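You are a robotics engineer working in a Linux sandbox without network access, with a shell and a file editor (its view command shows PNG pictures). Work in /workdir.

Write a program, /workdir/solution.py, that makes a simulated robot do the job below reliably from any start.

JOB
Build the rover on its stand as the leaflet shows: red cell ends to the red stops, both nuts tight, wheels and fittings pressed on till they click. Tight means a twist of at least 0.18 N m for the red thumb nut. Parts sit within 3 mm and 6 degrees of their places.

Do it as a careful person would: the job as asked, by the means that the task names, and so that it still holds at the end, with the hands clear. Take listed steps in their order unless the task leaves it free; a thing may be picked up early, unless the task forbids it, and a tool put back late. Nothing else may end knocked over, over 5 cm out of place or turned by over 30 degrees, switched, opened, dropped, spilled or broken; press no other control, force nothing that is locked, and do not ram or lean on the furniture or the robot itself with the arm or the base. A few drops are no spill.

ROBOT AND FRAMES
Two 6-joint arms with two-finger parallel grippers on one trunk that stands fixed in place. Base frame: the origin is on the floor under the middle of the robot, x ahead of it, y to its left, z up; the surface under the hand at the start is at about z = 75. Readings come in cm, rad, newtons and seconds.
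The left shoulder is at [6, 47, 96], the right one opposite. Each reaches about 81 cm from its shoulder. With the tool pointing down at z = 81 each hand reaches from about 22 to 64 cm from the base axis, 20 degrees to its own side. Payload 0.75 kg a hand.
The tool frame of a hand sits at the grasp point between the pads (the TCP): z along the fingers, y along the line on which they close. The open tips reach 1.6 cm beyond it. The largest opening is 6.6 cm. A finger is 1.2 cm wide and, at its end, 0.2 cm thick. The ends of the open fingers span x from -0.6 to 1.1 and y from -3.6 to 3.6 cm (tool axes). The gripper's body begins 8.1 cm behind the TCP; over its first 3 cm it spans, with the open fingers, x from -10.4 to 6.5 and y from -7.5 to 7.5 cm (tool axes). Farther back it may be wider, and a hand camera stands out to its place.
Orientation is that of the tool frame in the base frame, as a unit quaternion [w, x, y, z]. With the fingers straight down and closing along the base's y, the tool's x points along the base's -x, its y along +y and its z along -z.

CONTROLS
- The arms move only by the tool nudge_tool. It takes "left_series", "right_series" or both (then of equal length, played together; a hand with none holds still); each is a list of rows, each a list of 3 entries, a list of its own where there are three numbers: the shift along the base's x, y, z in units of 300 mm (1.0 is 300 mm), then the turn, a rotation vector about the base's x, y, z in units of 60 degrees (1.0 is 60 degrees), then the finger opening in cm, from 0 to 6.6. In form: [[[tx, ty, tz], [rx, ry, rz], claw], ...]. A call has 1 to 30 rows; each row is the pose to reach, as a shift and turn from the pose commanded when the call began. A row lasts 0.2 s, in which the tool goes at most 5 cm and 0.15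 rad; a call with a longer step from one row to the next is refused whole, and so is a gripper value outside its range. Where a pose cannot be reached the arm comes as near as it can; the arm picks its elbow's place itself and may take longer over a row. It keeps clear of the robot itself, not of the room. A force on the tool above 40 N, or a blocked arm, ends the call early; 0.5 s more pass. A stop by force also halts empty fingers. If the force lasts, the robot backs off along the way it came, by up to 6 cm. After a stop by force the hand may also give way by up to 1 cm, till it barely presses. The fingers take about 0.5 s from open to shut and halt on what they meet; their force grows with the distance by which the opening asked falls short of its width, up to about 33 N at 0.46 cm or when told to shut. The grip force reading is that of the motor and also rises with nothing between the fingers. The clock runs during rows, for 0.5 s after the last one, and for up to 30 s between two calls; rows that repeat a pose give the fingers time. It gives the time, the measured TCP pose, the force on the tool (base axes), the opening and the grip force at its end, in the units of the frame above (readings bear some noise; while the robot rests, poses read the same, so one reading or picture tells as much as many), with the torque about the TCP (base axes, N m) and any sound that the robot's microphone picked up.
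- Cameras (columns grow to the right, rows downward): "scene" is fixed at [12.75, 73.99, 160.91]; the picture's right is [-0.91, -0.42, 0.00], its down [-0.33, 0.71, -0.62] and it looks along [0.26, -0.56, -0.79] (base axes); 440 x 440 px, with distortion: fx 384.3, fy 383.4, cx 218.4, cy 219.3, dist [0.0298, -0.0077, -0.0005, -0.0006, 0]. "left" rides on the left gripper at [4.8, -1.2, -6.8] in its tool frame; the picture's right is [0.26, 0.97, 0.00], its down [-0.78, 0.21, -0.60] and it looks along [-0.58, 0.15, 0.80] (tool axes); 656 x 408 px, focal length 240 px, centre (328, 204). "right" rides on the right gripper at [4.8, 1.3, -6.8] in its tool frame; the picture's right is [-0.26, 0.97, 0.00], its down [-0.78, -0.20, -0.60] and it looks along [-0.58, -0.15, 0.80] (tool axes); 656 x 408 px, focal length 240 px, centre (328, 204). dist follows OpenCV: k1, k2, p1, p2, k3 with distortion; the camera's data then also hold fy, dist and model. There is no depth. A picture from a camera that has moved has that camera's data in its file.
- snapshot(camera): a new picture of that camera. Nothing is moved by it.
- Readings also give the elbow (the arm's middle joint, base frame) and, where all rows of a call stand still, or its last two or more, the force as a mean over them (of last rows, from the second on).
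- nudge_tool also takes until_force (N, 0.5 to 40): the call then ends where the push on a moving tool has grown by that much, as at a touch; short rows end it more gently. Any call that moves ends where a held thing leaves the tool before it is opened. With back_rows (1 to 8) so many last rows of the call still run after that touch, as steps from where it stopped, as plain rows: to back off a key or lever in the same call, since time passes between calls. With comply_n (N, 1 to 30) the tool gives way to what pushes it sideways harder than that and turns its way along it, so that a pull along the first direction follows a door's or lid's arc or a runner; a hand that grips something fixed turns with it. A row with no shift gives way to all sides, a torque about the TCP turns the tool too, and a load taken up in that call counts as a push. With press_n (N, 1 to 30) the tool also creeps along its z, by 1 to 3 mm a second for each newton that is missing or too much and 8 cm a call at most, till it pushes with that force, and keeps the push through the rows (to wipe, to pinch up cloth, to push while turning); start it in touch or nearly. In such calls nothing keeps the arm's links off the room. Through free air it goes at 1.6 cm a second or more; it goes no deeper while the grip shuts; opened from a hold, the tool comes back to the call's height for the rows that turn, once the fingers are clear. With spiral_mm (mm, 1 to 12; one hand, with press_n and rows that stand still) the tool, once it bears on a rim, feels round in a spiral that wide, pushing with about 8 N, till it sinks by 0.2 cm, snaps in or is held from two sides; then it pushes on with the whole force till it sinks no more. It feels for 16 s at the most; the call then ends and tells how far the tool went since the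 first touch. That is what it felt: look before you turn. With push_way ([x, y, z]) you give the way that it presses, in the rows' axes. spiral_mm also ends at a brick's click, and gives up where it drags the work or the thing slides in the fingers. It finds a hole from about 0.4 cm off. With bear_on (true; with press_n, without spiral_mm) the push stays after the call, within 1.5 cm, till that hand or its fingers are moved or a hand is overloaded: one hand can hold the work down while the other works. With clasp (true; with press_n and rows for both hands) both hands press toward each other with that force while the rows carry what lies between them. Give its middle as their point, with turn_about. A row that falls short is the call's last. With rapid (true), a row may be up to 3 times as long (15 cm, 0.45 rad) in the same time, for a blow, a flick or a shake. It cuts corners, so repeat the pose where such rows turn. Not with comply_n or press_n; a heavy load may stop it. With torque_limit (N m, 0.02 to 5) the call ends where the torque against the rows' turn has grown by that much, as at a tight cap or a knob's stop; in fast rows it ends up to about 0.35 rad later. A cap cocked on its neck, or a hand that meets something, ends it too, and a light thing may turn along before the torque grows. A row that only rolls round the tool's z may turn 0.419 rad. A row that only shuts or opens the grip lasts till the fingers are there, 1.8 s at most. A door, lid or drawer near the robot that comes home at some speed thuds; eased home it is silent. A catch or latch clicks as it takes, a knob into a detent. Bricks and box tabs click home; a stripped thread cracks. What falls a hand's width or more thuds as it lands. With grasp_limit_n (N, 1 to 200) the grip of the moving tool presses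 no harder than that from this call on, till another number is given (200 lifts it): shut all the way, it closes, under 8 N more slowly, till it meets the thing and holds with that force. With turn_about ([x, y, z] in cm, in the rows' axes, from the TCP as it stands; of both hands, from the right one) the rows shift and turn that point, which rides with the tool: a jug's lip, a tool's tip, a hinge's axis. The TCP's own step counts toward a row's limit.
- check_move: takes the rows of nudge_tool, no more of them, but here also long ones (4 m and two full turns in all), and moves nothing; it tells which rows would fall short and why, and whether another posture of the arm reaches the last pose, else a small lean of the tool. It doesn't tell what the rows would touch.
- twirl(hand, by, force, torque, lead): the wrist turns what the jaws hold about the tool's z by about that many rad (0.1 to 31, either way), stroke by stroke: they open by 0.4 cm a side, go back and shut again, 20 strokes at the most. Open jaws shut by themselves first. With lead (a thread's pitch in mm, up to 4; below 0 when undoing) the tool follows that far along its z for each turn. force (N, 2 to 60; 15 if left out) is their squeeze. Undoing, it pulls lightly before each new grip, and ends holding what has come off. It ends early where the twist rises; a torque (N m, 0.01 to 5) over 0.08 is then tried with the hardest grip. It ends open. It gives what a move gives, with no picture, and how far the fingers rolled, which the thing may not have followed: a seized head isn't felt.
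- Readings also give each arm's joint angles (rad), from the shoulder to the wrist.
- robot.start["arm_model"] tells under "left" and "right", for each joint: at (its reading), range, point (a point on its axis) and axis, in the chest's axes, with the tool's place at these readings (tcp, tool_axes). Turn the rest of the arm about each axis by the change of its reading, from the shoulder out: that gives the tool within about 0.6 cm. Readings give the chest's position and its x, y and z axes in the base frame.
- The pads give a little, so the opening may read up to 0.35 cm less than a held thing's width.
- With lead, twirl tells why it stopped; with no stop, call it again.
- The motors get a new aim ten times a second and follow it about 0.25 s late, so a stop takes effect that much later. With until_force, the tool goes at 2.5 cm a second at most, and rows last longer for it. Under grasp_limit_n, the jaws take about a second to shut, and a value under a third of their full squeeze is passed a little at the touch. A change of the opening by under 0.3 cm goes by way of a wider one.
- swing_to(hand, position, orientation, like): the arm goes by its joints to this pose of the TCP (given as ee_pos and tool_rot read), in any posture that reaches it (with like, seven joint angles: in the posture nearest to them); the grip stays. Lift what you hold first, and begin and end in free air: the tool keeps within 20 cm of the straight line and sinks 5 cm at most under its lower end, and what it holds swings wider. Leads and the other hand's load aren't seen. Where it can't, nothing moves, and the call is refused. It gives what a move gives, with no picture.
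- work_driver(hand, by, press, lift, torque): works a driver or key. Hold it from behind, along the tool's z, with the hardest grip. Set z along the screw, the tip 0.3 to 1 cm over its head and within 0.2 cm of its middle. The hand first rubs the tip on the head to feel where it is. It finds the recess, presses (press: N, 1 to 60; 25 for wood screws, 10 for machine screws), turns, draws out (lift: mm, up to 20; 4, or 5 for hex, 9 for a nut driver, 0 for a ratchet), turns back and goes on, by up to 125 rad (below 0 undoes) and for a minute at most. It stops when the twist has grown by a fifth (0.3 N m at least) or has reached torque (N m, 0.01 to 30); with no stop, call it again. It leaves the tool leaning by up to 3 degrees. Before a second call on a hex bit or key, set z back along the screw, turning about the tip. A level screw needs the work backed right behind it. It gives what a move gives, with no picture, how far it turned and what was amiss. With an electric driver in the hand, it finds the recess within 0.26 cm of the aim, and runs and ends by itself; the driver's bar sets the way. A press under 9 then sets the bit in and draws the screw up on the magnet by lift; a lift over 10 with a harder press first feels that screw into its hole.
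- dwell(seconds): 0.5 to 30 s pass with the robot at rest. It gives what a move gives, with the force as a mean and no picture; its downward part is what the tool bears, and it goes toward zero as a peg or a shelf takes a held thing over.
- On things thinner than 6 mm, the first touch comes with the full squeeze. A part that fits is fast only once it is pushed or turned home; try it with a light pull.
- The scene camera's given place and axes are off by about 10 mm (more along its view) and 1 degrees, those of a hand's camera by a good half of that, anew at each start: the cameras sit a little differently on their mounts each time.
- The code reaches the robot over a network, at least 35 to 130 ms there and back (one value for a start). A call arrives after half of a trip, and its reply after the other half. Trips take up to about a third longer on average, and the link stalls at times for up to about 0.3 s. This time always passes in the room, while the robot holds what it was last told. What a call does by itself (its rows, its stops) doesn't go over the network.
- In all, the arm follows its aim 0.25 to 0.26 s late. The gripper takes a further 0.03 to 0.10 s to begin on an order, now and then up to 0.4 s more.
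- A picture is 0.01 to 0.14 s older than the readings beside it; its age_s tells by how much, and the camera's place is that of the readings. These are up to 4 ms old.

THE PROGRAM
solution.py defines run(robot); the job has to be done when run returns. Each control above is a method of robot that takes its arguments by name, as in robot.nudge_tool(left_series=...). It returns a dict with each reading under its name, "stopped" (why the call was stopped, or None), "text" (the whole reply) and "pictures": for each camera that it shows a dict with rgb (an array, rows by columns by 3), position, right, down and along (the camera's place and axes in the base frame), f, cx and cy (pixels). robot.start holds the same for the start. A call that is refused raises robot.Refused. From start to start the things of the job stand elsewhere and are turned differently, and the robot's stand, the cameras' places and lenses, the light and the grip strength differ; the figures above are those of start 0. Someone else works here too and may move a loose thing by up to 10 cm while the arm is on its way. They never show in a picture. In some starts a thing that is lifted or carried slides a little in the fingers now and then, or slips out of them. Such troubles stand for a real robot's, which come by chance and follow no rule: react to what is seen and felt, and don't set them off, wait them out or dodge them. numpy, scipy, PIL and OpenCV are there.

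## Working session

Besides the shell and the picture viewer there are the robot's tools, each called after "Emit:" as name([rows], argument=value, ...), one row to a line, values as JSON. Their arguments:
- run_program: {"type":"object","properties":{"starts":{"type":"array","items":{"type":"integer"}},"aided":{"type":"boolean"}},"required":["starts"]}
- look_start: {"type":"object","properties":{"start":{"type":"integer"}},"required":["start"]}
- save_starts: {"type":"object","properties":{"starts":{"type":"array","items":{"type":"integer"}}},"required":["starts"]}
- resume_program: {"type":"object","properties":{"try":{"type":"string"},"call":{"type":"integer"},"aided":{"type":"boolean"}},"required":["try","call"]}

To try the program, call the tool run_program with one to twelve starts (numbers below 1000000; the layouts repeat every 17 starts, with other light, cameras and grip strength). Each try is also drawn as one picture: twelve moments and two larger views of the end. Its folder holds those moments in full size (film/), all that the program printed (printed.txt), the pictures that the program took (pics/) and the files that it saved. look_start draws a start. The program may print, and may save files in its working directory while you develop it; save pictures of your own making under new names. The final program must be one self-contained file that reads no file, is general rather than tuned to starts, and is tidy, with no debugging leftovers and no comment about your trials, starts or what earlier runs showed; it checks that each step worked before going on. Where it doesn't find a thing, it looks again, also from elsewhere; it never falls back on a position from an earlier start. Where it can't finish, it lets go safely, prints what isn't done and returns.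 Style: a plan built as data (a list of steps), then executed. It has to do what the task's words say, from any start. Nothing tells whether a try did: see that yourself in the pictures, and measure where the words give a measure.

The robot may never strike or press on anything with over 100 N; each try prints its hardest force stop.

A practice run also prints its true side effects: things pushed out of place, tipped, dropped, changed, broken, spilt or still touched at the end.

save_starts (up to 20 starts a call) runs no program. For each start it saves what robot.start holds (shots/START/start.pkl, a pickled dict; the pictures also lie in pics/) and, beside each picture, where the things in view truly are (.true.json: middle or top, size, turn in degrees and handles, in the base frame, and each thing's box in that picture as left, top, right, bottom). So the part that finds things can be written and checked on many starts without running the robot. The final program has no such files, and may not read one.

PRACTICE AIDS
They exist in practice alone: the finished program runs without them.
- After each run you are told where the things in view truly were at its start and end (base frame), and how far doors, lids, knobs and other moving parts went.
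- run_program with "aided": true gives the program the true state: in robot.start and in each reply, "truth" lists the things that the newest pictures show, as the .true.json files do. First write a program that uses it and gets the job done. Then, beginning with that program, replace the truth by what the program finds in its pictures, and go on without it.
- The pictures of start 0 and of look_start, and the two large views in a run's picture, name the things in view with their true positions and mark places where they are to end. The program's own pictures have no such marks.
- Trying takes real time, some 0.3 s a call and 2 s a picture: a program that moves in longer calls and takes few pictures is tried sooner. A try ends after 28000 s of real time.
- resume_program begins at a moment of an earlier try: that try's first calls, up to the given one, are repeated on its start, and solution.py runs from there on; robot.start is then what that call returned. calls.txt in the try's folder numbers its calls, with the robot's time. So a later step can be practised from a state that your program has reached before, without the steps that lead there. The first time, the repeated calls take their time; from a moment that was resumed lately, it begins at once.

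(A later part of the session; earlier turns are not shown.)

```bash
cd /workdir && cat src/h_skills.py
```

```text
# ---------------------------------------------------------------- looking, taking and setting down

PARKED = {"left": pose((30, 52, 104)) @ DOWN, "right": pose((30, -48, 104)) @ DOWN}

# Places (x, y), headings and leans from which each hand looks the table over.
SURVEY = {"left": ((41, 46, 0, -8), (33, 62, 0, -8), (31, 30, -10, -8), (45, 27, -15, 0), (33, 10, -20, -8)),
          "right": ((44, -4, 25, -5), (42, -16, 10, -8), (31, -14, 10, -8), (53, -22, 10, 12))}


class Workshop:
    """Both arms and the world: finds things, takes them and carries them."""

    def __init__(self, robot):
        self.robot, self.world = robot, World()
        self.arms = {side: Arm(robot, self.world.filter, side) for side in ("left", "right")}
        self.slots, self.last_grip = [], None
        self.outlooks = collections.deque([(27, 10, 0), (24, 25, 50), (24, 25, -50), (34, 15, 0), (18, 10, 0)])
        self.shunned = {kind: np.zeros(2 * len(GRIPS[kind])) for kind in KIT}

    def holder(self, thing):
        return next((arm for arm in self.arms.values() if arm.held is thing), None)

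    def obstacles(self, near=None, without=None):
        """Points on all that isn't held; close together around some place."""
        out = [self.world.chart.easel, np.zeros((1, 3))]
        for thing in self.world.things:
            if thing is not without and not self.holder(thing):
                out.append(carry(thing.pose, thing.kind.coarse))
                if near is not None and norm(thing.middle - near) < thing.kind.size + 7:
                    fine = carry(thing.pose, thing.kind.fine)
                    out.append(fine[np.linalg.norm(fine - near, axis=1) < 7])
        return np.concatenate(out)

    def travel(self, arm, target, opening=None):
        """Takes a hand to a pose by a clear way, after getting the other one out of the way."""
        for other in self.arms.values():
            if other is not arm and other.held is None and min(norm((other.pose - end)[:2, 3]) for end in (target, arm.pose)) < 36 \
                    and norm((other.pose - PARKED[other.side])[:3, 3]) > 5:
                other.go(plan_way(other, PARKED[other.side], self.obstacles()))
        path = plan_way(arm, target, self.obstacles())
        arm.claw = arm.claw if opening is None else opening
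        arm.go(path)

    def look(self, arm, *first):
        """Takes a picture and measures some things in it; returns it with what came of each."""
        view = arm.snapshot()
        if arm.held is None and arm.gap > 6.4 and arm.calibrations < 5:
            arm.calibrations += arm.calibrate(view) > 0.62
        return view, *[self.world.observe(arm, view, thing) for thing in first]

    def view_from(self, arm, point, distance, slant=10, swing=0):
        """A reachable tool pose from which the camera has a point in its free middle field."""
        away = point - arm.linkage.shoulder
        for lean in range(slant, 70, 6):
            tool = rot_z(np.arctan2(away[1], away[0]) + swing * DEG) @ rot_y((16 - lean) * DEG) @ DOWN
            sight = tool[:3, :3] @ unit([-0.3, -0.13 * arm.linkage.sign, 1])
            tool[:3, 3] = point - distance * sight - tool[:3, :3] @ arm.lens.local[:3, 3]
            if strain(arm.tool.joints_for(tool)) < 2:
                return tool
        return None

    def sweep(self, arm, tool, kinds, every_rest=False):
        """Looks from a pose: measures the known things and seeks some kinds."""
        self.travel(arm, self.within_reach(arm, tool), WIDEST)
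        view = self.look(arm)[0]
        for kind in sorted(KIT, key=lambda kind: (kind.count > 1 and arm.side == "right" and not self.linked(), KIT.index(kind))):
            unseen = [thing for thing in self.world.of(kind) if not self.world.observe(arm, view, thing)]
            if kind.count > 1 and arm.side == "right" and not self.linked():
                continue
            if kind in kinds or any(exposure(view, kind, thing.pose)[2] > 0.5 for thing in unseen):
                self.world.discover(arm, view, kind, range(len(kind.rests) if every_rest else 1))
        arm.aim(view)
        self.world.chart.add(view)

    def linked(self):
        """Whether it is known how the two arms stand to each other."""
        left, right = self.arms.values()
        return np.trace(right.tool.doubt(left.tool, np.array([45, 0, TABLE]))[1][:2, :2]) < 1.0

    def lacking(self, credit=0.0):
        return [kind for kind in KIT if sum(thing.credit > credit for thing in self.world.of(kind)) < kind.count]

    def survey(self):
        """Finds the whole kit."""
        for side, views in SURVEY.items():
            arm = self.arms[side]
            for stand in self.world.of(STAND)[:1] * (side == "right"):
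                for distance in (30, 36, 42):
                    tool = self.view_from(arm, stand.middle, distance, 30)
                    if tool is not None and not self.linked():
                        self.sweep(arm, tool, [])
            for x, y, yaw, lean in views:
                self.sweep(arm, pose((x, y, 98)) @ rot_z(yaw * DEG) @ rot_y(-lean * DEG) @ DOWN, self.lacking(1.6))
        self.world.chart.find_easel()
        for kind in self.lacking():
            self.seek(kind)
        if not self.world.of(STAND):
            raise Trouble("the stand isn't to be found")
        for kind in KIT:
            for thing in sorted(self.world.of(kind), key=lambda thing: -thing.credit)[kind.count:]:
                self.world.things.remove(thing)

    def look_at(self, point, distance, slant=10, swing=0):
        """The nearest free arm that can look at a point, and the tool's pose for that."""
        for arm in sorted(self.arms.values(), key=lambda arm: norm(arm.linkage.shoulder - point)):
            tool = self.view_from(arm, point, distance, slant, swing)
            if tool is not None and arm.held is None and min(*clearance(tool, WIDEST, self.obstacles()), *headroom(tool, WIDEST)) > 1.9:
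                return arm, tool
        return None

    def seek(self, kind):
        """Looks for missing things: closely where a picture hinted at one, then all over the table."""
        hints = sorted((hint for hint in self.world.hints if hint[1] is kind), key=lambda hint: -hint[0])
        places = []
        for _, _, where in hints:
            middle = carry(where, kind.middle)
            if not self.world.overlapping(kind, where) and all(norm(middle - place) > 5 for place in places):
                places.append(middle)
        views = [(place, 19 + kind.size, 25, 0) for place in places[:4]]
        views += [(np.array([x, y, TABLE]), 28, 20, swing) for swing in (0, 40) for x in (58, 36)
                  for y in ((-30, -12, 6, 24, 42, 60, 76) if x > 40 else (76, 60, 42, 24, 6, -12, -30))]
        for view in views:
            found = self.look_at(*view) if kind in self.lacking() else None
            if found:
                self.sweep(*found, [kind], True)

    def relocate(self, arm, view, thing):
        """Seeks a thing near where it was, lying in any way; tells if it was found."""
        kind, was = thing.kind, thing.middle
        for other in self.world.things:
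            if other is not thing and other.seen_in is not view and norm(other.middle - was) < 22:
                self.world.observe(arm, view, other)
        found = self.world.candidates(arm, view, kind, range(len(kind.rests)),
                                      lambda cells: np.linalg.norm((cells - was)[:, :2], axis=1) < 16, thing)
        for candidate in found:
            if candidate.quality > 0.76 and not any(other.seen_in is view for other in self.world.overlapping(kind, candidate.found.pose)):
                self.world.adopt(arm, view, thing, candidate, True)
                return True
        return False

    def recover(self, thing):
        """Finds a thing that isn't where it was, looking from several places."""
        was = thing.middle * [1, 1, 0] + TABLE * UP
        for _ in range(len(self.outlooks)):
            found = self.look_at(was, *self.outlooks[0])
            self.outlooks.rotate(-1)
            if found:
                self.travel(*found, WIDEST)
                arm, view = found[0], self.look(found[0])[0]
                if not thing.lost and self.world.observe(arm, view, thing, least=0.7) or self.relocate(arm, view, thing):
                    thing.lost = False
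                    return
        self.world.things.remove(thing)
        self.seek(thing.kind)
        raise Trouble(f"the {thing.kind.name} isn't where it was")

    def costs(self, kind, where, without, run_up=None):
        """Costs and tool poses, for each arm and grip, of holding a thing at some pose."""
        middle = carry(where, kind.middle)
        obstacles = self.obstacles(middle, without)
        obstacles = obstacles[np.linalg.norm(obstacles - middle, axis=1) < 30]
        found = [hand_poses(arm, kind, where, obstacles, run_up) for arm in self.arms.values()]
        costs, tools = np.concatenate([costs for costs, _ in found]), [tool for _, tools in found for tool in tools]
        for k, tool in enumerate(tools):
            if tool is not None and headroom(tool, WIDEST)[1] < 2.6:
                costs[k] += self.world.chart.grazing(tool, WIDEST)
        return costs + self.shunned[kind], tools

    def bare_spots(self, thing):
        """A few places with room for a thing, away from the stand and handy for the left arm."""
        cells, room = Chart.CELLS, self.world.chart.room()
        for other in self.world.things:
            if other is not thing:
                reach = 15.5 if other.kind is STAND else min(other.kind.size, 6)
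                room = np.minimum(room, np.linalg.norm((cells - other.middle)[..., :2], axis=2) - reach)
        away = np.linalg.norm((cells - self.arms["left"].linkage.shoulder)[..., :2], axis=2)
        merit = np.where((room > 0.7 * thing.kind.size + 1) & (cells[..., 0] > 28), np.minimum(room, 6) - np.abs(away - 42) / 5, -np.inf)
        spots = []
        while len(spots) < 5 and merit.max() > -2:
            spots.append(cells.reshape(-1, 3)[merit.argmax()] + 0.2 * UP)
            merit[np.linalg.norm(cells - spots[-1], axis=2) < 8] = -np.inf
        return spots

    def resting_places(self, thing):
        """Poses in which a thing could be set down; what can roll goes only between the tray's ridges."""
        kind, obstacles, out = thing.kind, self.obstacles(without=thing), []
        rest = kind.rests[kind is ANTENNA]
        rolls = kind.round and abs(rest[2, 2]) < 0.5
        options = []
        for spot, yaw in self.slots + [(spot, 0) for spot in self.bare_spots(thing) if not rolls]:
            if rolls:
                options += [(spot, yaw - np.arctan2(rest[1, 2], rest[0, 2]) + k * PI) for k in range(2)]
            else:
                options += [(spot, k * PI / 6) for k in range(1 if kind.round else 12)]
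        for spot, yaw in options:
            where = pose(spot) @ rot_z(yaw) @ pose(-carry(rest, kind.pivot) * [1, 1, 0]) @ rest
            near = obstacles[np.linalg.norm(obstacles - spot, axis=1) < kind.size + 4]
            if not len(near) or kind.hull.distance(carry(inv(where), near)).min() > 1.0:
                out.append(where)
        return out

    def route(self, thing, goal_costs, aside=False):
        """The first leg of the cheapest way to a goal: arm, grip, tool pose, and where to set the thing down, if at all."""
        kind = thing.kind
        costs, tools = self.costs(kind, thing.pose, thing)
        total, relay = costs + goal_costs + (np.inf if aside else 0), None
        if total.min() > 6.5 and thing.parent is None:
            stand = self.world.of(STAND)[0]
            places = [where for where in self.resting_places(thing) if not aside or norm(where[:2, 3] - stand.middle[:2]) > 18]
            if places:
                table = np.array([self.costs(kind, where, thing)[0] for where in places])
                onward = (table + goal_costs).min(1)
                for _ in range(2):
                    onward = np.minimum(onward, (table + (table + onward[:, None]).min(0) + 2.5).min(1))
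                sums = costs + table + onward[:, None] + 2
                if sums.min() < total.min():
                    place = sums.min(1).argmin()
                    total, relay = sums[place], places[place]
        if np.isinf(total.min()):
            thing.lost = thing.parent is None and not thing.fitted
            raise Trouble(f"no grip takes the {kind.name} to its place")
        k, count = total.argmin(), len(GRIPS[kind])
        self.last_grip = kind, k
        return list(self.arms.values())[k // count], GRIPS[kind][k % count], tools[k], relay

    def take(self, thing, arm, grip, tool):
        """Grips a thing; tells False if a closer look shows that it lies otherwise than planned for."""
        kind, planned = thing.kind, thing.pose
        for back, opening in ((7, WIDEST), (kind.size / 3 + 1.8, max(grip.opening, min(WIDEST, grip.width + 2.5)))):
            aim = self.stand_off(arm, self.grip_pose(thing, grip, tool), back)
            if back == 7:
                self.travel(arm, aim, opening)
            else:
                arm.claw = opening
                arm.line(aim)
            view, seen = self.look(arm, thing)
            if thing.parent is not None:
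                if not seen and not self.world.observe(arm, view, thing, spread(0.3, 3), 0.45):
                    raise Trouble(f"the {kind.name} isn't seen")
            elif back == 7 and seen:
                self.world.check_ends(arm, view, thing)
            elif not (seen or self.relocate(arm, view, thing) or self.world.observe(arm, view, thing, least=0.45)):
                self.recover(thing)
                return False
            axes = [2] if kind.round else [0, 1, 2]
            if norm(carry(planned, kind.middle) - thing.middle) > 2.5 or (planned[:3, axes] * thing.pose[:3, axes]).sum(0).min() < 0.985:
                return False
        aim = self.grip_pose(thing, grip, tool)
        arm.claw = grip.opening
        near = aim @ shift(z=-min(back, 2.0))
        arm.line(near)
        arm.settle(near, 0.12, aim[:3, 2])
        arm.line(aim, stride=0.7)
        arm.settle(aim, 0.14)
        self.note_spot(thing)
        arm.jaws(0)
        if abs(arm.gap - grip.width + 0.12) > 0.45:
            arm.jaws(grip.opening)
            arm.line(aim @ shift(z=-4))
            thing.loosen(spread(0.5, 8))
            raise Trouble(f"the fingers missed the {kind.name}")
        thing.attach(arm.tool, spread(0.15, 3))
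        arm.held, arm.grip, arm.heard = thing, grip, ""
        return True

    def stand_off(self, arm, tool, back):
        """A pose some way back along the fingers, raised till the hand's body has room."""
        obstacles = self.obstacles()
        poses = [self.within_reach(arm, shift(z=rise) @ tool @ shift(z=-back)) for rise in (0, 1, 2, 3.5, 5)]
        needed = min(1.8, clearance(tool, WIDEST, obstacles)[1])
        return next((out for out in poses if clearance(out, WIDEST, obstacles)[1] >= needed - 0.2), poses[0])

    def lift(self, arm, height=3.5):
        arm.line(self.within_reach(arm, shift(z=height) @ arm.pose))

    @staticmethod
    def grip_pose(thing, grip, like):
        """The tool's pose for a grip, turned about a round thing's axis so as to be like another pose."""
        if not thing.kind.round:
            return thing.pose @ grip.tool
        return nearest_spin(thing.pose, like @ inv(grip.tool)) @ grip.tool

    @staticmethod
    def within_reach(arm, tool):
        """A pose, drawn toward the shoulder as far as the arm needs."""
        inward = unit((arm.linkage.shoulder - tool[:3, 3]) * [1, 1, 0])
        for _ in range(12):
            if arm.tool.joints_for(tool)[2] + arm.tool.offsets[2] > CRANK + 0.22:
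                break
            tool = pose(0.4 * inward) @ tool
        return tool

    def note_spot(self, thing):
        """Remembers where a thing is taken from, and the slot or the bare floor that it leaves."""
        kind, where, chart = thing.kind, thing.pose, self.world.chart
        if thing.taken_from is None and kind in (MOTOR, CELL, WHEEL) and abs(where[2, 2]) < 0.2:
            self.slots.append((np.r_[carry(where, kind.pivot)[:2], TABLE + 0.45], np.arctan2(where[1, 2], where[0, 2])))
        if thing.taken_from is None and kind is CHASSIS:
            chart.bare[chart.cell(carry(where, kind.fine * 0.9))] = True
        if thing.parent is None:
            thing.taken_from = where

    def holds(self, arm, view=None):
        """Measures the held thing anew, as it may have slid; tells if it was seen."""
        view = view or self.look(arm)[0]
        return any(self.world.observe(arm, view, arm.held, spread(*slack), least)
                   for slack, least in (((0.05, 1), 0.55), ((0.3, 7), 0.55), ((0.6, 14), 0.6), ((0.05, 1), 0.3)))

    @staticmethod
    def check_grip(arm):
        """Notes a thing that has slipped out as lost, somewhere under the hand."""
        thing = arm.held
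        if thing is not None and arm.gap < 0.5 * arm.grip.width - 0.1:
            thing.attach(None, spread(0.1, 2))
            arm.held = None
            if not thing.fitted:
                thing.local[2, 3] -= thing.middle[2] - TABLE - 1
                thing.lost = True
            raise Trouble(f"the {thing.kind.name} slipped out")

    def check_hold(self, arm, *others):
        """Measures the held thing and some others; tells which of these were seen."""
        self.check_grip(arm)
        view = self.look(arm)[0]
        seen = [self.world.observe(arm, view, other, least=0.45) for other in others]
        if not self.holds(arm, view):
            raise Trouble(f"the {arm.held.kind.name} isn't seen in the fingers")
        return view, *seen

    def in_sight(self, arm, tool, thing):
        """What share of a thing the camera would show from a tool pose, past the hand and its load."""
        lens = Lens(tool @ arm.lens.local, middle=(328, 204), shape=(408, 656))
        lens.blockers = placed(fingers(arm.gap) + knuckles(arm.gap), tool)
        load = [] if arm.held is None else placed(arm.held.kind.solids, tool @ arm.held.local)
        return exposure(lens, thing.kind, thing.pose, load)[2] * np.isfinite(strain(arm.tool.joints_for(tool)))

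    def peek(self, arm, over, base):
        """Measures a thing that the load would hide from a pose by looking past the load."""
        obstacles = self.obstacles()
        tree, options = cKDTree(obstacles), []
        for aside, k in itertools.product((7, 11, 15, 19), range(8)):
            tool = pose(aside * rot_z(k * PI / 4)[:3, 0] + 3 * UP) @ over
            if way_room(arm, [arm.tool.joints_for(tool)], obstacles, tree)[0] > 1.5:
                options.append((min(self.in_sight(arm, tool, base), 0.8) - 0.015 * aside, tool))
        if options:
            self.travel(arm, max(options, key=lambda option: option[0])[1])
        if not options or not self.check_hold(arm, base)[1]:
            raise Trouble(f"the {base.kind.name} isn't seen")

    def let_go(self, arm, parent=None):
        """Opens the fingers and draws the hand back."""
        thing = arm.held
        arm.jaws(arm.grip.opening)
        thing.attach(parent, spread(0.1, 2))
        arm.held = None
        arm.line(self.stand_off(arm, arm.pose, 4.5))

    def set_down(self, arm, where):
        """Lays the held thing down; from a little higher if it can't be seen how that sits in the fingers."""
        thing, k = arm.held, GRIPS[arm.held.kind].index(arm.grip)
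        tool = hand_poses(arm, thing.kind, where, self.obstacles(carry(where, thing.kind.middle)))[1][k]
        tool = self.hand_for(arm, where, arm.pose) if tool is None else tool
        self.travel(arm, self.within_reach(arm, shift(z=3) @ tool))
        self.check_grip(arm)
        sure = self.holds(arm)
        arm.line(shift(z=1.2) @ self.hand_for(arm, where, tool))
        arm.settle(shift(z=1.2) @ self.hand_for(arm, where, tool), 0.1 if thing.kind is ANTENNA else 0.25, UP)
        arm.bear(shift(z=-0.2 if sure else 0.4) @ self.hand_for(arm, where, tool))
        self.let_go(arm)
        thing.loosen(spread(0.2, 3))
        thing.lost = not sure

    @staticmethod
    def hand_for(arm, where, like):
        """The tool's pose that gives the held thing some pose."""
        thing = arm.held
        return (nearest_spin(where, like @ thing.local) if thing.kind.round else where) @ inv(thing.local)

    def hand_over(self, giver, goal_costs):
        """Holds the antenna out between the arms till the other hand has it; returns that hand."""
        thing, sign, hand = giver.held, giver.linkage.sign, Thing(self.world.filter, HAND)
        where = pose((36, 0, 90)) @ rot_z(sign * 75 * DEG - np.arctan2(*giver.grip.tool[1::-1, 2]))
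        self.travel(giver, where @ giver.grip.tool)
        self.check_hold(giver)
        hand.reset(giver.tool, np.eye(4), spread(0.01, 0.1))
        self.world.things.append(hand)
        try:
            mine = np.repeat([arm is giver for arm in self.arms.values()], len(GRIPS[thing.kind]))
            arm, grip, tool, _ = self.route(thing, np.where(mine, np.inf, goal_costs))
            if not self.take(thing, arm, grip, tool):
                raise Trouble(f"the {thing.kind.name} has shifted in the fingers")
        finally:
            self.world.things.remove(hand)
        giver.held = None
        giver.jaws(3)
        giver.line(giver.pose @ shift(z=-9))
        return arm

    def fetch(self, thing, goal_costs, aside=False):
        """Gets a thing into a hand that suits a goal, setting it down and taking it anew where need be; or lays it aside."""
        for _ in range(9):
            if thing.lost:
                self.recover(thing)
            arm, grip, tool, relay = self.route(thing, goal_costs, aside)
            if self.take(thing, arm, grip, tool):
                self.lift(arm)
                if relay is not None:
                    self.set_down(arm, relay)
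                if relay is None or aside:
                    return arm
        raise Trouble(f"the {thing.kind.name} couldn't be taken")
```

```bash
cd /workdir && cat src/f_arm.py; sed -n 1,400p src/e_world.py
```

```text
# ---------------------------------------------------------------- moving an arm

class Trouble(Exception):
    """Something didn't go as planned; the step may be tried anew."""


class Arm(Eye):
    """Moves by joint readings. Friction leaves each joint behind its command, so the rows lead by that much."""

    PLAY = np.array([4.6, 3.0, 6.8, 2.0, 2.2, 4.5]) / 1000
    PLAY_PER_CM = np.array([0, 0.17, 0, 0, 0, 0]) / 1000
    SAG = np.array([0, 19.0, 8.4, 0.5, 2.0, -1.3]) / 1000
    SCATTER = np.array([2.0, 2.0, 3.0, 2.5, 3.0, 3.0]) / 1000
    STIFFNESS = np.array([170, 190, 175, 50, 50, 15.0])

    def __init__(self, robot, estimator, side):
        self.robot = robot
        super().__init__(estimator, side, robot.start)
        self.claw, self.held, self.grip, self.heard = WIDEST, None, None, ""
        self.sag = self.SAG.copy()
        self.lose_command()

    @property
    def joints(self):
        return self.tool.joints

    @property
    def pose(self):
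        return self.tool.pose

    @property
    def clicked(self):
        """Whether a part was heard to snap in, and not to pop out since."""
        return self.heard.rfind("snap") > self.heard.rfind("pop")

    def take(self, reply):
        super().take(reply)
        self.force, self.torque = (np.array(reply[self.side + name]) for name in ("_contact_force", "_torque"))

    def lose_command(self):
        """Guesses the commanded joints after a call that left them unknown."""
        self.command, self.sag_doubt = self.joints - self.sag, np.full(6, 0.012 ** 2)

    def call(self, control, **arguments):
        reply = getattr(self.robot, control)(**arguments)
        self.take(reply)
        self.heard += " " + str(reply.get("heard") or "")
        return reply

    def send(self, commands):
        """Leads the commanded joints through some postures; tells why the arm stopped early, if it did."""
        tools = [self.linkage.tool(self.command)]
        for command in commands:
            tools += list(between(tools[-1], self.linkage.tool(command), 4.9, 0.147))
        while len(tools) > 1:
            rows = []
            for tool in tools[1:31]:
                step = step_between(tools[0], tool)
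                if norm(step[3:]) > 2.8:
                    break
                rows.append([(step[:3] / 30).tolist(), (step[3:] * 3 / PI).tolist(), float(self.claw)])
            reply = self.call("nudge_tool", **{self.side + "_series": rows})
            stopped = reply["stopped"] or next((key for key in reply if "out of reach" in key), None)
            if stopped:
                self.lose_command()
                return stopped
            tools = tools[len(rows):]
        self.command = commands[-1]
        return None

    def play(self, posture):
        tool = self.linkage.tool(posture)
        return self.PLAY + self.PLAY_PER_CM * norm((tool[:3, 3] - 12 * tool[:3, 2] - self.linkage.shoulder)[:2])

    def follow(self, path, push=None):
        """Goes through postures, one a row. With push (N, base axes) it is taken to end in touch."""
        lead, last, commands, before = np.zeros(6), self.joints, [], self.joints
        for posture in path:
            moving = np.abs(posture - last) > 0.0009
            lead, last = np.where(moving, np.sign(posture - last), lead), np.where(moving, posture, last)
            extra = 0 if push is None else self.linkage.jacobian(posture)[:3].T @ push / 100 / self.STIFFNESS
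            commands.append(posture - self.sag + lead * self.play(posture) + extra)
        stopped = self.send(commands + commands[-1:])
        self.sag_doubt = self.sag_doubt + (0.02 * np.abs(self.joints - before).max()) ** 2 + 0.0009 ** 2
        if not stopped and push is None:
            off = self.joints - path[-1]
            off += (lead == 0) * np.sign(off) * self.play(path[-1])
            gain = ((lead != 0) | (np.abs(self.joints - before) > 0.004)) / (1 + self.SCATTER ** 2 / self.sag_doubt)
            self.sag = np.clip(self.sag + gain * off, self.SAG - 0.05, self.SAG + 0.05)
            self.sag_doubt = (1 - gain) * self.sag_doubt
        return stopped

    def postures(self, tools):
        path = self.tool.joints_for(tools)
        if (path < LOWEST).any() or (path > HIGHEST).any() or (path[:, 2] + self.tool.offsets[2] < CRANK + 0.05).any() \
                or np.abs(np.diff(np.r_[[self.joints], path], axis=0)).max() > 1:
            raise Trouble("a pose is out of reach")
        return path

    def go(self, path, push=None):
        stopped = self.follow(path, push)
        if stopped:
            raise Trouble(f"the {self.side} arm stopped: {stopped}")

    def line(self, target, stride=1.5):
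        """Goes straight to a pose through free air."""
        self.go(self.postures(between(self.pose, target, stride, 0.1)))

    def bear(self, *targets, push=(0, 0, 0)):
        """Goes slowly through poses where it may touch something."""
        legs = [between(start, end, 0.3, 0.05) for start, end in zip((self.pose, *targets), targets)]
        self.go(self.postures(np.concatenate(legs)), push)

    def miss(self, target, point=TIP):
        return carry(target, point) - carry(self.pose, point)

    def settle(self, target, tolerance, along=None, point=TIP):
        """Corrects the pose till a point of the hand is near its aim; along one direction it may be farther off."""
        for attempt in range(12):
            miss = self.miss(target, point)
            if along is not None:
                miss -= 0.7 * along * (miss @ along)
            if norm(miss) < tolerance * (1 + attempt / 12) and norm(step_between(self.pose, target)[3:]) < 0.7 * DEG:
                return
            self.line(target)

    def jaws(self, opening):
        self.claw = float(np.clip(opening, 0, WIDEST))
        self.send([self.command])

    def relax(self):
        """Takes the command back to where the arm is, so that it no longer pushes."""
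        self.send([self.joints - self.sag])

    def snapshot(self):
        return self.view(self.robot.snapshot(camera=self.side)["pictures"][self.side])


# ---------------------------------------------------------------- what is known, and how well

def lever(offset):
    """Turns a step about one point into the same step about the point that lies offset from it."""
    x, y, z = offset
    out = np.eye(6)
    out[:3, 3:] = [[0, z, -y], [-z, 0, x], [y, -x, 0]]
    return out


def both(axes):
    return np.kron(np.eye(2), axes[:3, :3])


class Filter:
    """A Kalman filter over the errors of all frames: the arms, their cameras and the things."""

    def __init__(self):
        self.covariance, self.frames = np.zeros((0, 0)), []

    def enrol(self, frame, covariance):
        old = len(self.covariance)
        self.covariance = np.pad(self.covariance, (0, len(covariance)))
        self.covariance[old:, old:] = covariance
        self.frames.append(frame)
        return slice(old, len(self.covariance))

    def rewrite(self, slot, slopes, noise):
        """Makes the errors in a slot a linear function of the present errors, plus noise."""
        rows = slopes @ self.covariance
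        own = rows @ slopes.T + noise
        self.covariance[slot], self.covariance[:, slot] = rows, rows.T
        self.covariance[slot, slot] = own

    def correct(self, slopes, information, pull):
        shared = self.covariance @ slopes.T
        gain = shared @ np.linalg.inv(np.eye(len(slopes)) + information @ slopes @ shared)
        self.covariance -= gain @ information @ shared.T
        self.covariance = (self.covariance + self.covariance.T) / 2
        change = gain @ pull
        for frame in self.frames:
            frame.adjust(change[frame.slot])


class Frame:
    """An estimated pose that rides on a parent frame, or stands in the room if it has none."""

    def __init__(self, estimator, parent, local, covariance):
        self.filter, self.parent, self.local = estimator, parent, local
        self.slot = estimator.enrol(self, covariance)

    @property
    def pose(self):
        return self.local if self.parent is None else self.parent.pose @ self.local

    def adjust(self, change):
        self.local = moved(self.local, change)

    def slopes(self, about):
        """The frame's step about a point, for unit errors in the filter."""
        if self.parent is None:
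            out, axes = np.zeros((6, len(self.filter.covariance))), np.eye(4)
        else:
            out, axes = self.parent.slopes(about), self.parent.pose
        out[:, self.slot] += lever(about - self.pose[:3, 3]) @ both(axes)
        return out

    def doubt(self, other, about=None):
        """Slopes and covariance of this frame's step as seen from another."""
        about = self.pose[:3, 3] if about is None else about
        slopes = self.slopes(about) - (0 if other is None else other.slopes(about))
        return slopes, slopes @ self.filter.covariance @ slopes.T

    def attach(self, parent, noise):
        """Lets the frame ride on another from now on; the noise is in base axes."""
        outer = np.eye(4) if parent is None else parent.pose
        axes = both(outer).T
        self.filter.rewrite(self.slot, axes @ self.doubt(parent)[0], axes @ noise @ axes.T)
        self.parent, self.local = parent, inv(outer) @ self.pose

    def loosen(self, noise):
        """Lets the frame have moved by some amount, given in base axes."""
        axes = np.eye(6) if self.parent is None else both(self.parent.pose).T
        self.filter.covariance[self.slot, self.slot] += axes @ noise @ axes.T

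    def reset(self, parent, local, covariance):
        self.parent, self.local = parent, local
        self.filter.rewrite(self.slot, np.zeros((6, len(self.filter.covariance))), covariance)

    def measure(self, other, found, guess, covariance, floor):
        """Takes in a fit, made from a guess with that covariance, whose own error is at least floor."""
        pull = found.information @ step_between(self.pose, found.pose) + np.linalg.solve(covariance, step_between(guess, found.pose))
        damping = np.linalg.inv(np.eye(6) + found.information @ floor)
        self.filter.correct(self.doubt(other)[0], damping @ found.information, damping @ pull)

    def confine(self, where, covariance):
        """Takes in that the frame's parent holds it near some pose."""
        self.measure(self.parent, Fit(where, information=np.linalg.inv(covariance)), where, covariance, 0 * covariance)


class ToolFrame(Frame):
    """The true pose of a tool: its reading, corrected for the joints' offsets and a small local error."""

    OFFSETS, WOBBLE = np.eye(6) * (1.7 * DEG) ** 2, spread(0.08, 0.25)

    def __init__(self, estimator, linkage):
        self.filter, self.linkage, self.parent = estimator, linkage, None
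        self.offsets, self.wobble, self.joints, self.read, self.local = np.zeros(6), np.zeros(6), None, None, None
        self.slot = estimator.enrol(self, np.kron(np.diag([1, 0]), self.OFFSETS) + np.kron(np.diag([0, 1]), self.WOBBLE))

    def take(self, joints, place):
        if self.joints is not None:
            travel = np.abs(joints - self.joints).max()
            kept = np.exp(-travel / 0.5 - 0.02 * (travel > 0.0025))
            slopes = np.zeros((6, len(self.filter.covariance)))
            slot = slice(self.slot.start + 6, self.slot.stop)
            slopes[:, slot] = kept * np.eye(6)
            self.filter.rewrite(slot, slopes, (1 - kept ** 2) * self.WOBBLE)
            self.wobble = kept * self.wobble
        self.read = pose(place, self.linkage.tool(joints)[:3, :3])
        exact = self.linkage.joints(self.read)
        self.joints = exact if np.abs(exact - joints).max() < 0.01 else joints
        self.adjust(np.zeros(12))

    def adjust(self, change):
        self.offsets, self.wobble = self.offsets + change[:6], self.wobble + change[6:]
        if self.joints is not None:
            bent = self.linkage.tool(self.joints + self.offsets) @ inv(self.linkage.tool(self.joints))
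            self.local = moved(bent @ self.read, self.wobble)

    def joints_for(self, tools):
        """The joint readings at which the tool truly has some poses."""
        tools = np.array(tools)
        tools[..., :3, 3] -= self.wobble[:3]
        tools[..., :3, :3] = turn(-self.wobble[3:]) @ tools[..., :3, :3]
        return self.linkage.joints(tools) - self.offsets

    def pose_at(self, joints):
        return moved(self.linkage.tool(joints + self.offsets), self.wobble)

    def slopes(self, about):
        out = np.zeros((6, len(self.filter.covariance)))
        out[:, self.slot] = lever(about - self.local[:3, 3]) @ np.c_[self.linkage.jacobian(self.joints + self.offsets), np.eye(6)]
        return out


class Thing(Frame):
    def __init__(self, estimator, kind):
        super().__init__(estimator, None, np.eye(4), np.eye(6))
        self.kind, self.credit, self.seen_in = kind, 0.0, None
        self.taken_from, self.lost, self.fitted = None, False, False

    @property
    def middle(self):
        return carry(self.pose, self.kind.middle)

    def solids(self):
        return placed(self.kind.solids, self.pose)

    def spin(self, toward):
        """Turns the frame as near to some pose as the thing's symmetry allows."""
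        own = inv(self.pose) @ toward
        angle = np.arctan2(own[1, 0] - own[0, 1], own[0, 0] + own[1, 1])
        self.local = self.local @ rot_z(angle if self.kind.round else PI * round(angle / PI))

    def might_be(self, where, seen_from):
        offset = carry(where, self.kind.middle) - self.middle
        covariance = self.doubt(seen_from, self.middle)[1][:3, :3] + 0.4 ** 2 * np.eye(3)
        axes = [2] if self.kind.round else [0, 1, 2]
        alike = (np.abs if self.kind is STAND else np.array)((where[:3, axes] * self.pose[:3, axes]).sum(0))
        return offset @ np.linalg.solve(covariance, offset) < 16 and alike.min() > 0.9


class Candidate:
    """A fit of some kind of thing in one view."""

    def __init__(self, quality, found, guess, covariance, camera):
        self.quality, self.found, self.guess, self.covariance, self.camera = quality, found, guess, covariance, camera

    def seen_from(self, camera):
        """Fit, guess and covariance for a newer estimate of the camera's pose."""
        since = camera @ inv(self.camera)
        axes, old = both(since), self.found
        found = Fit(since @ old.pose, old.score, old.count, axes @ old.information @ axes.T)
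        return found, since @ self.guess, axes @ self.covariance @ axes.T


def camera_of(picture):
    axes = np.array([picture[name] for name in ("right", "down", "along")]).T
    return pose(picture["position"], Rotation.from_matrix(axes).as_matrix())


class Eye:
    """A hand's tool frame and the camera that rides on it."""

    MOUNT = spread([0.35, 0.3, 0.6], 0.45)

    def __init__(self, estimator, side, reply):
        self.side, self.linkage = side, Linkage(side)
        self.tool = ToolFrame(estimator, self.linkage)
        self.take(reply)
        self.mount = inv(self.tool.read) @ camera_of(reply["pictures"][side])
        self.lens = Frame(estimator, self.tool, self.mount, self.MOUNT)
        self.greys, self.calibrations = [], 0

    def take(self, reply):
        self.tool.take(np.delete(reply[self.side + "_joint angles"], 2), reply[self.side + "_ee_pos"])
        self.gap = reply[self.side + "_finger_gap"]

    def aim(self, view):
        """Gives a view the newest estimate of where it was taken from."""
        view.camera = self.lens.pose
        view.blockers = placed(fingers(self.gap) + knuckles(self.gap), self.tool.pose)

    def view(self, picture):
        read = camera_of(picture) @ inv(self.mount)
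        self.tool.take(self.linkage.joints(read), read[:3, 3])
        pixels = picture["rgb"][::4, ::4].reshape(-1, 3).astype(float)
        pale = pixels[(pixels.max(1) > 70) & (pixels.min(1) > 0.65 * pixels.max(1))]
        if len(pale) > 500 and len(self.greys) < 12:
            self.greys.append(np.median(pale, 0))
        view = View(picture, self.lens.pose, GREY / np.median(self.greys or [GREY], 0))
        self.aim(view)
        view.block(view.blockers)
        return view

    def calibrate(self, view):
        """Finds the camera's place on the hand from the outline of the fingers."""
        view.camera, view.blockers = self.lens.pose, []
        tool = self.tool.pose
        covariance = 1.5 * self.tool.doubt(self.lens)[1] + spread(0.03, 0.1)
        ends = fingers(self.gap, (TIP[2], -2.2))
        guesses = [moved(tool, np.linalg.cholesky(covariance) @ offset)
                   for offset in np.random.default_rng(0).normal(size=(4, 6)) * [[0], [.7], [.7], [.7]]]
        found, guess = max(((fit([view], ends, guess, covariance, rounds=4, riders=fingers(self.gap, (-2.2, -6))), guess)
                            for guess in guesses), key=lambda pair: pair[0].score)
        if found.score > 0.62:
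            self.tool.measure(self.lens, found, guess, covariance, spread([0.04, 0.03, 0.08], 0.4))
        self.aim(view)
        view.block(view.blockers)
        return found.score


def sight_errors(camera, kind, where, quality):
    """The least error of a thing's pose as found in one picture."""
    middle = carry(where, kind.middle)
    way = middle - camera[:3, 3]
    across = 0.3 * norm(way) / 240 / min(quality, 1) ** 2.5
    floor = spread(across, 1.5 * across / kind.size / DEG)
    floor[:3, :3] += np.outer(way, way) * (across / kind.size) ** 2
    arm = lever(where[:3, 3] - middle)
    return arm @ floor @ arm.T


class World:
    """The things that were found, and how pictures bear on them."""

    def __init__(self):
        self.filter, self.things, self.hints, self.chart = Filter(), [], [], Chart()

    def of(self, kind):
        return [thing for thing in self.things if thing.kind is kind]

    def riders(self, base):
        """The parts that are fitted on a thing, or on one another upon it."""
        direct = [thing for thing in self.things if thing.parent is base]
        return direct + [rider for thing in direct for rider in self.riders(thing)]

    def in_front(self, view, middle, size, without=(), seen_in=None):
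        """The solids of the things that may hide a ball; with seen_in, only of things seen in that view."""
        eye, out = view.camera[:3, 3], []
        way, distance = unit(middle - eye), norm(middle - eye)
        for thing in self.things:
            offset = thing.middle - eye
            along = offset @ way
            if thing not in without and seen_in in (None, thing.seen_in) and along - thing.kind.size < distance + size \
                    and norm(offset - along * way) < thing.kind.size + size * max(along, 0) / distance + 0.5:
                out += thing.solids()
        return out

    def observe(self, eye, view, thing, slack=None, least=0.62):
        """Measures a thing where it is believed to be: True if seen, False if not there, None if out of sight."""
        eye.aim(view)
        kind, where = thing.kind, thing.pose
        if (thing.middle - view.camera[:3, 3]) @ view.camera[:3, 2] < 1:
            return None
        riders = self.riders(thing) if kind is not STAND else []
        load = [solid for rider in riders for solid in placed(rider.kind.solids, inv(where) @ rider.pose)]
        others = self.in_front(view, thing.middle, kind.size, [thing, *riders])
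        share = filling(view, kind, where, others)[1]
        covariance = 3 * thing.doubt(eye.lens)[1] + spread(0.04, 0.4) + (0 if slack is None else slack)
        sideways = view.camera[:3, :2].T @ thing.doubt(eye.lens, thing.middle)[1][:3, :3] @ view.camera[:3, :2]
        vague = np.sqrt(np.trace(sideways)) > 0.05 * norm(thing.middle - view.camera[:3, 3])
        if share < min(0.15, 1 / kind.size) or vague and not isinstance(thing.parent, ToolFrame):
            return None
        found = fit([view], kind.solids + load, where, covariance, others)
        quality = found.score * filling(view, kind, found.pose, others + placed(load, found.pose))[0] / kind.clarity
        self.last = found, quality, share
        if found.count < 16 or quality < least:
            return False if share > 0.5 else None
        if slack is not None:
            thing.loosen(slack)
        thing.measure(eye.lens, found, where, covariance, sight_errors(view.camera, kind, where, quality * share ** 0.3))
        thing.credit, thing.seen_in = thing.credit + quality * share, view
        return True

    def check_ends(self, eye, view, thing):
        """Turns a thing end for end if the picture suits that better."""
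        eye.aim(view)
        kind, covariance = thing.kind, spread(0.25, 3)
        others, found = self.in_front(view, thing.middle, kind.size, [thing]), []
        for guess in [thing.pose] + kind.twins(thing.pose):
            result = fit([view], kind.solids, guess, covariance, others)
            quality = result.score * filling(view, kind, result.pose, others)[0] / kind.clarity
            found.append(Candidate(quality, result, guess, covariance, view.camera))
        if found[-1].quality > found[0].quality + 0.04:
            self.adopt(eye, view, thing, found[-1], True)

    def candidates(self, eye, view, kind, rests, wanted, without=None):
        """Fits of a kind of thing that lies somewhere in view, the likeliest first."""
        eye.aim(view)
        out, camera = [], view.camera[:3, 3]
        taken = view.cover([s for thing in self.things if thing.seen_in is view for s in thing.solids()])
        for rest in rests:
            guesses = scan(view, kind, rest, wanted, taken, 2 + kind.count)
            for guess in guesses + [other for guess in guesses[:kind.count + 1] for other in kind.twins(guess)]:
                middle = carry(guess, kind.middle)
                others = self.in_front(view, middle, kind.size, [without], view)
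                if filling(view, kind, guess, others)[1] < 0.4:
                    continue
                own = eye.lens.doubt(None, middle)[1]
                way = (middle - camera) / (camera[2] - middle[2]) * np.sqrt(own[2, 2] + 0.3)
                covariance = spread(0.3 + 0.03 * kind.size, (2.5, 2.5, 7))
                covariance[:3, :3] += np.outer(way, way)
                covariance[3:5, 3:5] += own[3:5, 3:5]
                arm = lever(guess[:3, 3] - middle)
                covariance = arm @ covariance @ arm.T
                for depth in (0, -1.2, 1.2) if norm(way) * kind.size > 8 else (0,):
                    start = pose(depth * way) @ guess
                    found = fit([view], kind.solids, start, covariance, others, rounds=4, tries=2500)
                    fill, share = filling(view, kind, found.pose, others)
                    if found.count >= 20 and share > (0.5 if kind.size > 8 else 0.65):
                        quality = found.score * fill / kind.clarity * min(1, 0.5 + 0.7 * share)
                        out.append((quality + 0.08 * (rest == 0), Candidate(quality, found, start, covariance, view.camera)))
        return [candidate for _, candidate in sorted(out, key=lambda entry: -entry[0])]

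    def overlapping(self, kind, where):
        """The known things that fill some of the room which such a thing would take."""
        apart = [norm(thing.middle - carry(where, kind.middle)) for thing in self.things]
        return [thing for thing, distance in zip(self.things, apart) if distance < 1.7 or distance < thing.kind.size + kind.size
                and (thing.kind.hull.distance(carry(inv(thing.pose) @ where, kind.coarse)) < 0.3).mean() > 0.3]

    def adopt(self, eye, view, thing, candidate, afresh):
        """Measures a thing by a candidate; afresh forgets all but that it lies on the table or on a tray."""
        eye.aim(view)
        found, guess, covariance = candidate.seen_from(view.camera)
        kind = thing.kind
        if afresh:
            height, lean = kind.flatness
            rest = max(kind.rests, key=lambda rest: rest[2, :3] @ guess[2, :3])
            level = pose(carry(found.pose, kind.middle), turn_onto(found.pose[:3, :3] @ rest[2, :3], UP) @ found.pose[:3, :3])
            level[2, 3] = TABLE + kind.raised + carry(rest, kind.middle)[2]
            thing.reset(None, level @ pose(-kind.middle), spread((20, 20, height), (lean, lean, 40)))
            thing.credit = 0
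        elif kind.round or kind is STAND:
            thing.spin(found.pose)
        floor = sight_errors(view.camera, kind, found.pose, 0.85 * candidate.quality)
        thing.measure(eye.lens, found, guess, covariance, floor)
        thing.credit, thing.seen_in = thing.credit + candidate.quality, view

    def discover(self, eye, view, kind, rests):
        """Takes in the things of a kind that a view shows and that weren't yet seen in it."""
        for candidate in self.candidates(eye, view, kind, rests, lambda cells: cells[:, 0] > 0):
            eye.aim(view)
            where = candidate.seen_from(view.camera)[0].pose
            rivals = self.overlapping(kind, where)
            if any(rival.seen_in is view for rival in rivals):
                continue
            if candidate.quality < 0.76:
                if candidate.quality > 0.4:
                    self.hints.append((candidate.quality, kind, where))
                continue
            same = [thing for thing in self.of(kind) if thing.seen_in is not view and thing.might_be(where, eye.lens)]
            if len(same) == 1:
                self.adopt(eye, view, same[0], candidate, False)
            elif not same and all(rival.credit < candidate.quality * (3 if rival.kind is kind else 1) for rival in rivals):
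                self.things = [thing for thing in self.things if thing not in rivals] + [Thing(self.filter, kind)]
                self.adopt(eye, view, self.things[-1], candidate, True)
```

```bash
cd /workdir && cat dev/hooks.py | head -150; ls runs | tail -12; cat dev/lg.sh
```

```text
# ================= development hooks =================
import pickle, sys, os, time, traceback, base64, zlib
np.set_printoptions(precision=2, suppress=True, linewidth=200)
DEV = dict(calls=0, log=open('log.txt', 'w'), pics=[], t0=time.time(), time=0)
def say(*a):
    print('[%d %.0fs]' % (DEV['calls'], DEV['time']), *a, file=DEV['log'], flush=True)
class Spy:
    def __init__(s, r): s.r = r; s.start = r.start; s.Refused = r.Refused
    def __getattr__(s, k):
        def call(**kw):
            out = getattr(s.r, k)(**kw); DEV['calls'] += 1; DEV['time'] = out.get('time_s', DEV['time']); DEV['reply'] = out
            extra = [l for l in out['text'].splitlines() if not l.startswith(('time_s', 'left_', 'right_', 'chest', 'left joints allow', 'right joints allow', 'Picture', 'picture'))][:4] if k != 'snapshot' or out.get('heard') else []
            if out.get('stopped') or extra: say('   !', k, out.get('stopped'), extra)
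            with open('replies.pkl', 'ab') as f: pickle.dump((DEV['calls'], k, kw, {a: b for a, b in out.items() if a != 'pictures'}), f)
            return out
        return call
def wrap_method(cls, name, after):
    old = getattr(cls, name)
    def new(self, *a, **k):
        out = old(self, *a, **k); after(self, out, *a, **k); return out
    setattr(cls, name, new)
_obs = World.observe
def observe(self, eye, view, thing, *a, **k):
    before = inv(eye.pose) @ thing.pose; self.last = None; out = _obs(self, eye, view, thing, *a, **k)
    if self.last is not None:
        d = step_between(before, inv(eye.pose) @ thing.pose); f, q, share = self.last
        DEV['pics'].append((DEV['calls'], thing.kind.name, out, inv(view.camera) @ f.pose, eye.side))
        if not DEV.get('quiet'): say('  see', thing.kind.name, out, 'q%.2f sh%.2f n%d' % (q, share, f.count), 'd', d[:3], (d[3:] / DEG).round(1))
    return out
World.observe = observe
def _snap(self, view):
    with open('views.pkl', 'ab') as f: pickle.dump((DEV['calls'], self.side, cv2.imencode('.png', view.rgb.clip(0, 255).astype(np.uint8))[1], view.camera, self.pose, self.gap), f)
wrap_method(Arm, 'snapshot', _snap)
wrap_method(Arm, 'jaws', lambda s, o, *a, **k: say('  jaws', s.side, a, 'gap', s.gap))
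def _settle(s, o, target, tol, along=None, point=TIP): say('  settled', s.miss(target, point), (step_between(s.pose, target)[3:] / DEG).round(1), 'F', s.force)
wrap_method(Arm, 'settle', _settle)
wrap_method(Workshop, 'route', lambda s, o, t, *g: say('route', t.kind.name, t.middle, o[0].side, 'grip', GRIPS[t.kind].index(o[1]), 'lean %.0f' % np.degrees(np.arccos(-o[2][2, 2])), 'relay', None if o[3] is None else o[3][:3, 3]))
wrap_method(Workshop, 'relocate', lambda s, o, a, v, t: say('relocate', t.kind.name, o, t.middle))
class Pickler(pickle.Pickler):
    def persistent_id(s, o):
        if isinstance(o, Kind): return ('kind', o.name)
        if isinstance(o, Grip): return ('grip', [(k.name, G.index(o)) for k, G in GRIPS.items() if o in G][0])
        if isinstance(o, (Spy, View)): return ('robot' if isinstance(o, Spy) else 'none', 0)
        if isinstance(o, type) and globals().get(o.__name__) is o and o.__module__ == Kind.__module__: return ('class', o.__name__)
class Unpickler(pickle.Unpickler):
    def persistent_load(s, p):
        kinds = {k.name: k for k in globals().values() if isinstance(k, Kind)}
        return {'kind': lambda: kinds[p[1]], 'grip': lambda: GRIPS[kinds[p[1][0]]][p[1][1]], 'robot': lambda: DEV.get('robot'), 'none': lambda: None, 'class': lambda: globals()[p[1]]}[p[0]]()
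def save_state(b, tag=''):
    b.world.last = None
    with open('state_%d.pkl' % DEV['calls'], 'wb') as f: Pickler(f).dump(b)
    say('STATE', tag)
def begin(robot):
    DEV['robot'] = Spy(robot)
    if RESUME is None: return Builder(DEV['robot'])
    import io
    DEV['calls'] = RESUME[0]
    b = Unpickler(io.BytesIO(zlib.decompress(base64.b64decode(RESUME[1])))).load()
    b.shunned = {k: v if len(v) == 2 * len(GRIPS[k]) else np.zeros(2 * len(GRIPS[k])) for k, v in b.shunned.items()}
    return b
def finish():
    pickle.dump(DEV['pics'], open('fits.pkl', 'wb')); say('END real %.0fs' % (time.time() - DEV['t0']))
def things(b):
    say('things', '; '.join('%s %.1f %s' % (t.kind.name, t.credit, t.middle.round(1)) for t in b.world.things))
def rel(b, seat, thing):
    where, way = b.goal(seat); now = nearest_spin(thing.pose, where) if thing.kind.round else thing.pose
    base = b.parts[seat.base].pose; d = step_between(inv(base) @ where, inv(base) @ now)
    return 'off seat %s %s' % (base[:3, :3].T @ (thing.middle - carry(where, thing.kind.middle)), (d[3:] / DEG).round(1))
def _bear(s, o, target, *a, **k): say('  bore' if not a else '  rubbed %.2f' % (norm((target - a[5])[:3, 3]) / 2), s.miss(target), (step_between(s.pose, target)[3:] / DEG).round(1), 'F', s.force, 'gap', s.gap)
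wrap_method(Arm, 'bear', _bear)
wrap_method(Builder, 'misfit', lambda s, o, seat, thing: say('  misfit %.2f %.2f %.1f' % (o[0], norm(o[1]), o[2] / DEG), rel(s, seat, thing)))
wrap_method(Builder, 'enter', lambda s, o, arm, seat: say('enter', o))
wrap_method(Builder, 'roll', lambda s, o, arm, axis, hold, a, b, push=None: say('  roll %.0f twist %.2f' % ((b - a) / DEG, arm.torque[2]), (inv(axis) @ arm.pose @ inv(hold))[:3, 3]))
wrap_method(Builder, 'press_home', lambda s, o, *a: say('press_home', o))
wrap_method(Builder, 'burden', lambda s, o, st: say('burden %.1f' % o, st[:2, 3], '%.0f' % (heading(st) / DEG)))
wrap_method(Builder, 'rehearse', lambda s, o, st: say('  rehearse', '; '.join('%s g%.1f h%.1f' % (t.kind.name, c.min(), h) for t, (c, h) in o.items() if c.min() > 3 or h > 1)))
wrap_method(Builder, 'draw', lambda s, o, st, step: say('drawn', step_between(st.pose, step), step_between(s.stand_was, nearest_spin(st.pose, s.stand_was))[:3], '%.0f' % (wrap(2 * (heading(st.pose) - heading(s.stand_was))) / 2 / DEG)))
wrap_method(Builder, 'seated', lambda s, o, arm, seat, t: say('SEATED', seat.name, o, rel(s, seat, t)))
029_start39
029_start43
029_start46
030_start34
031_start38
031_start40
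031_start47
031_start51
032_start52
032_start54
032_start57
032_start64
#!/bin/bash
# condensed log of a run
grep -v 'settled\|see .* True\|jaws\|bore\|roll\|misfit\|enter.*True\|STATE\|SEATED.*True\|press_home True\|  rehearse\|things' $(ls /workdir/runs/$1/log.txt /tmp/$1/log.txt 2>/dev/null) | cut -c1-${2:-200}
```

```bash
cd /workdir && for r in runs/031_* runs/032_*; do echo == $r; grep -n "press_home\|snap\|pop" $r/log.txt | cut -c1-170 | head -14; done
```

```text
== runs/031_start38
353:[393 528s]    ! nudge_tool None ['heard: snap']
355:[393 528s] press_home True
731:[755 1120s]    ! nudge_tool None ['heard: snap']
733:[755 1120s] press_home True
783:[809 1176s]    ! nudge_tool None ['heard: snap']
785:[809 1176s] press_home True
830:[863 1255s]    ! nudge_tool None ['heard: snap']
832:[863 1255s] press_home True
863:[894 1297s]    ! nudge_tool None ['heard: snap']
865:[894 1297s] press_home True
963:[964 1367s]    ! nudge_tool None ['heard: snap']
965:[964 1367s] press_home True
1010:[1014 1441s]    ! nudge_tool None ['heard: snap']
1012:[1014 1441s] press_home True
== runs/031_start40
== runs/031_start47
309:[339 439s]    ! nudge_tool None ['heard: snap']
311:[339 439s] press_home True
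645:[702 1047s]    ! nudge_tool None ['heard: snap']
647:[702 1047s] press_home True
649:[703 1048s]    ! nudge_tool None ['heard: pop']
676:[737 1089s]    ! nudge_tool None ['heard: snap']
678:[737 1089s] press_home True
== runs/031_start51
422:[464 592s]    ! nudge_tool None ['heard: snap']
424:[464 592s] press_home True
761:[893 1322s]    ! nudge_tool None ['heard: snap']
763:[893 1322s] press_home True
765:[894 1322s]    ! nudge_tool None ['heard: pop']
802:[916 1353s]    ! nudge_tool None ['heard: snap']
804:[916 1353s] press_home True
841:[955 1410s]    ! nudge_tool None ['heard: snap']
843:[955 1410s] press_home True
884:[992 1460s]    ! nudge_tool None ['heard: snap']
886:[992 1460s] press_home True
922:[1026 1505s]    ! nudge_tool None ['heard: snap']
924:[1026 1505s] press_home True
1304:[1410 1842s]    ! nudge_tool None ['heard: snap']
== runs/032_start52
334:[355 477s]    ! nudge_tool None ['heard: snap']
337:[356 479s]    ! nudge_tool None ['heard: pop']
339:[358 481s]    ! nudge_tool None ['heard: snap']
376:[385 507s] press_home False
402:[416 541s] press_home False
427:[446 573s] press_home False
433:[452 580s]    ! nudge_tool None ['heard: pop']
== runs/032_start54
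407:[410 570s] press_home False
436:[428 586s] press_home False
466:[450 606s] press_home False
503:[476 629s] press_home False
545:[515 676s]    ! nudge_tool None ['heard: snap']
547:[515 676s] press_home True
== runs/032_start57
437:[424 578s]    ! nudge_tool None ['heard: snap']
439:[424 578s] press_home True
781:[799 1199s]    ! nudge_tool None ['heard: snap']
783:[799 1199s] press_home True
== runs/032_start64
358:[284 422s]    ! nudge_tool None ['heard: snap']
360:[284 422s] press_home True
```

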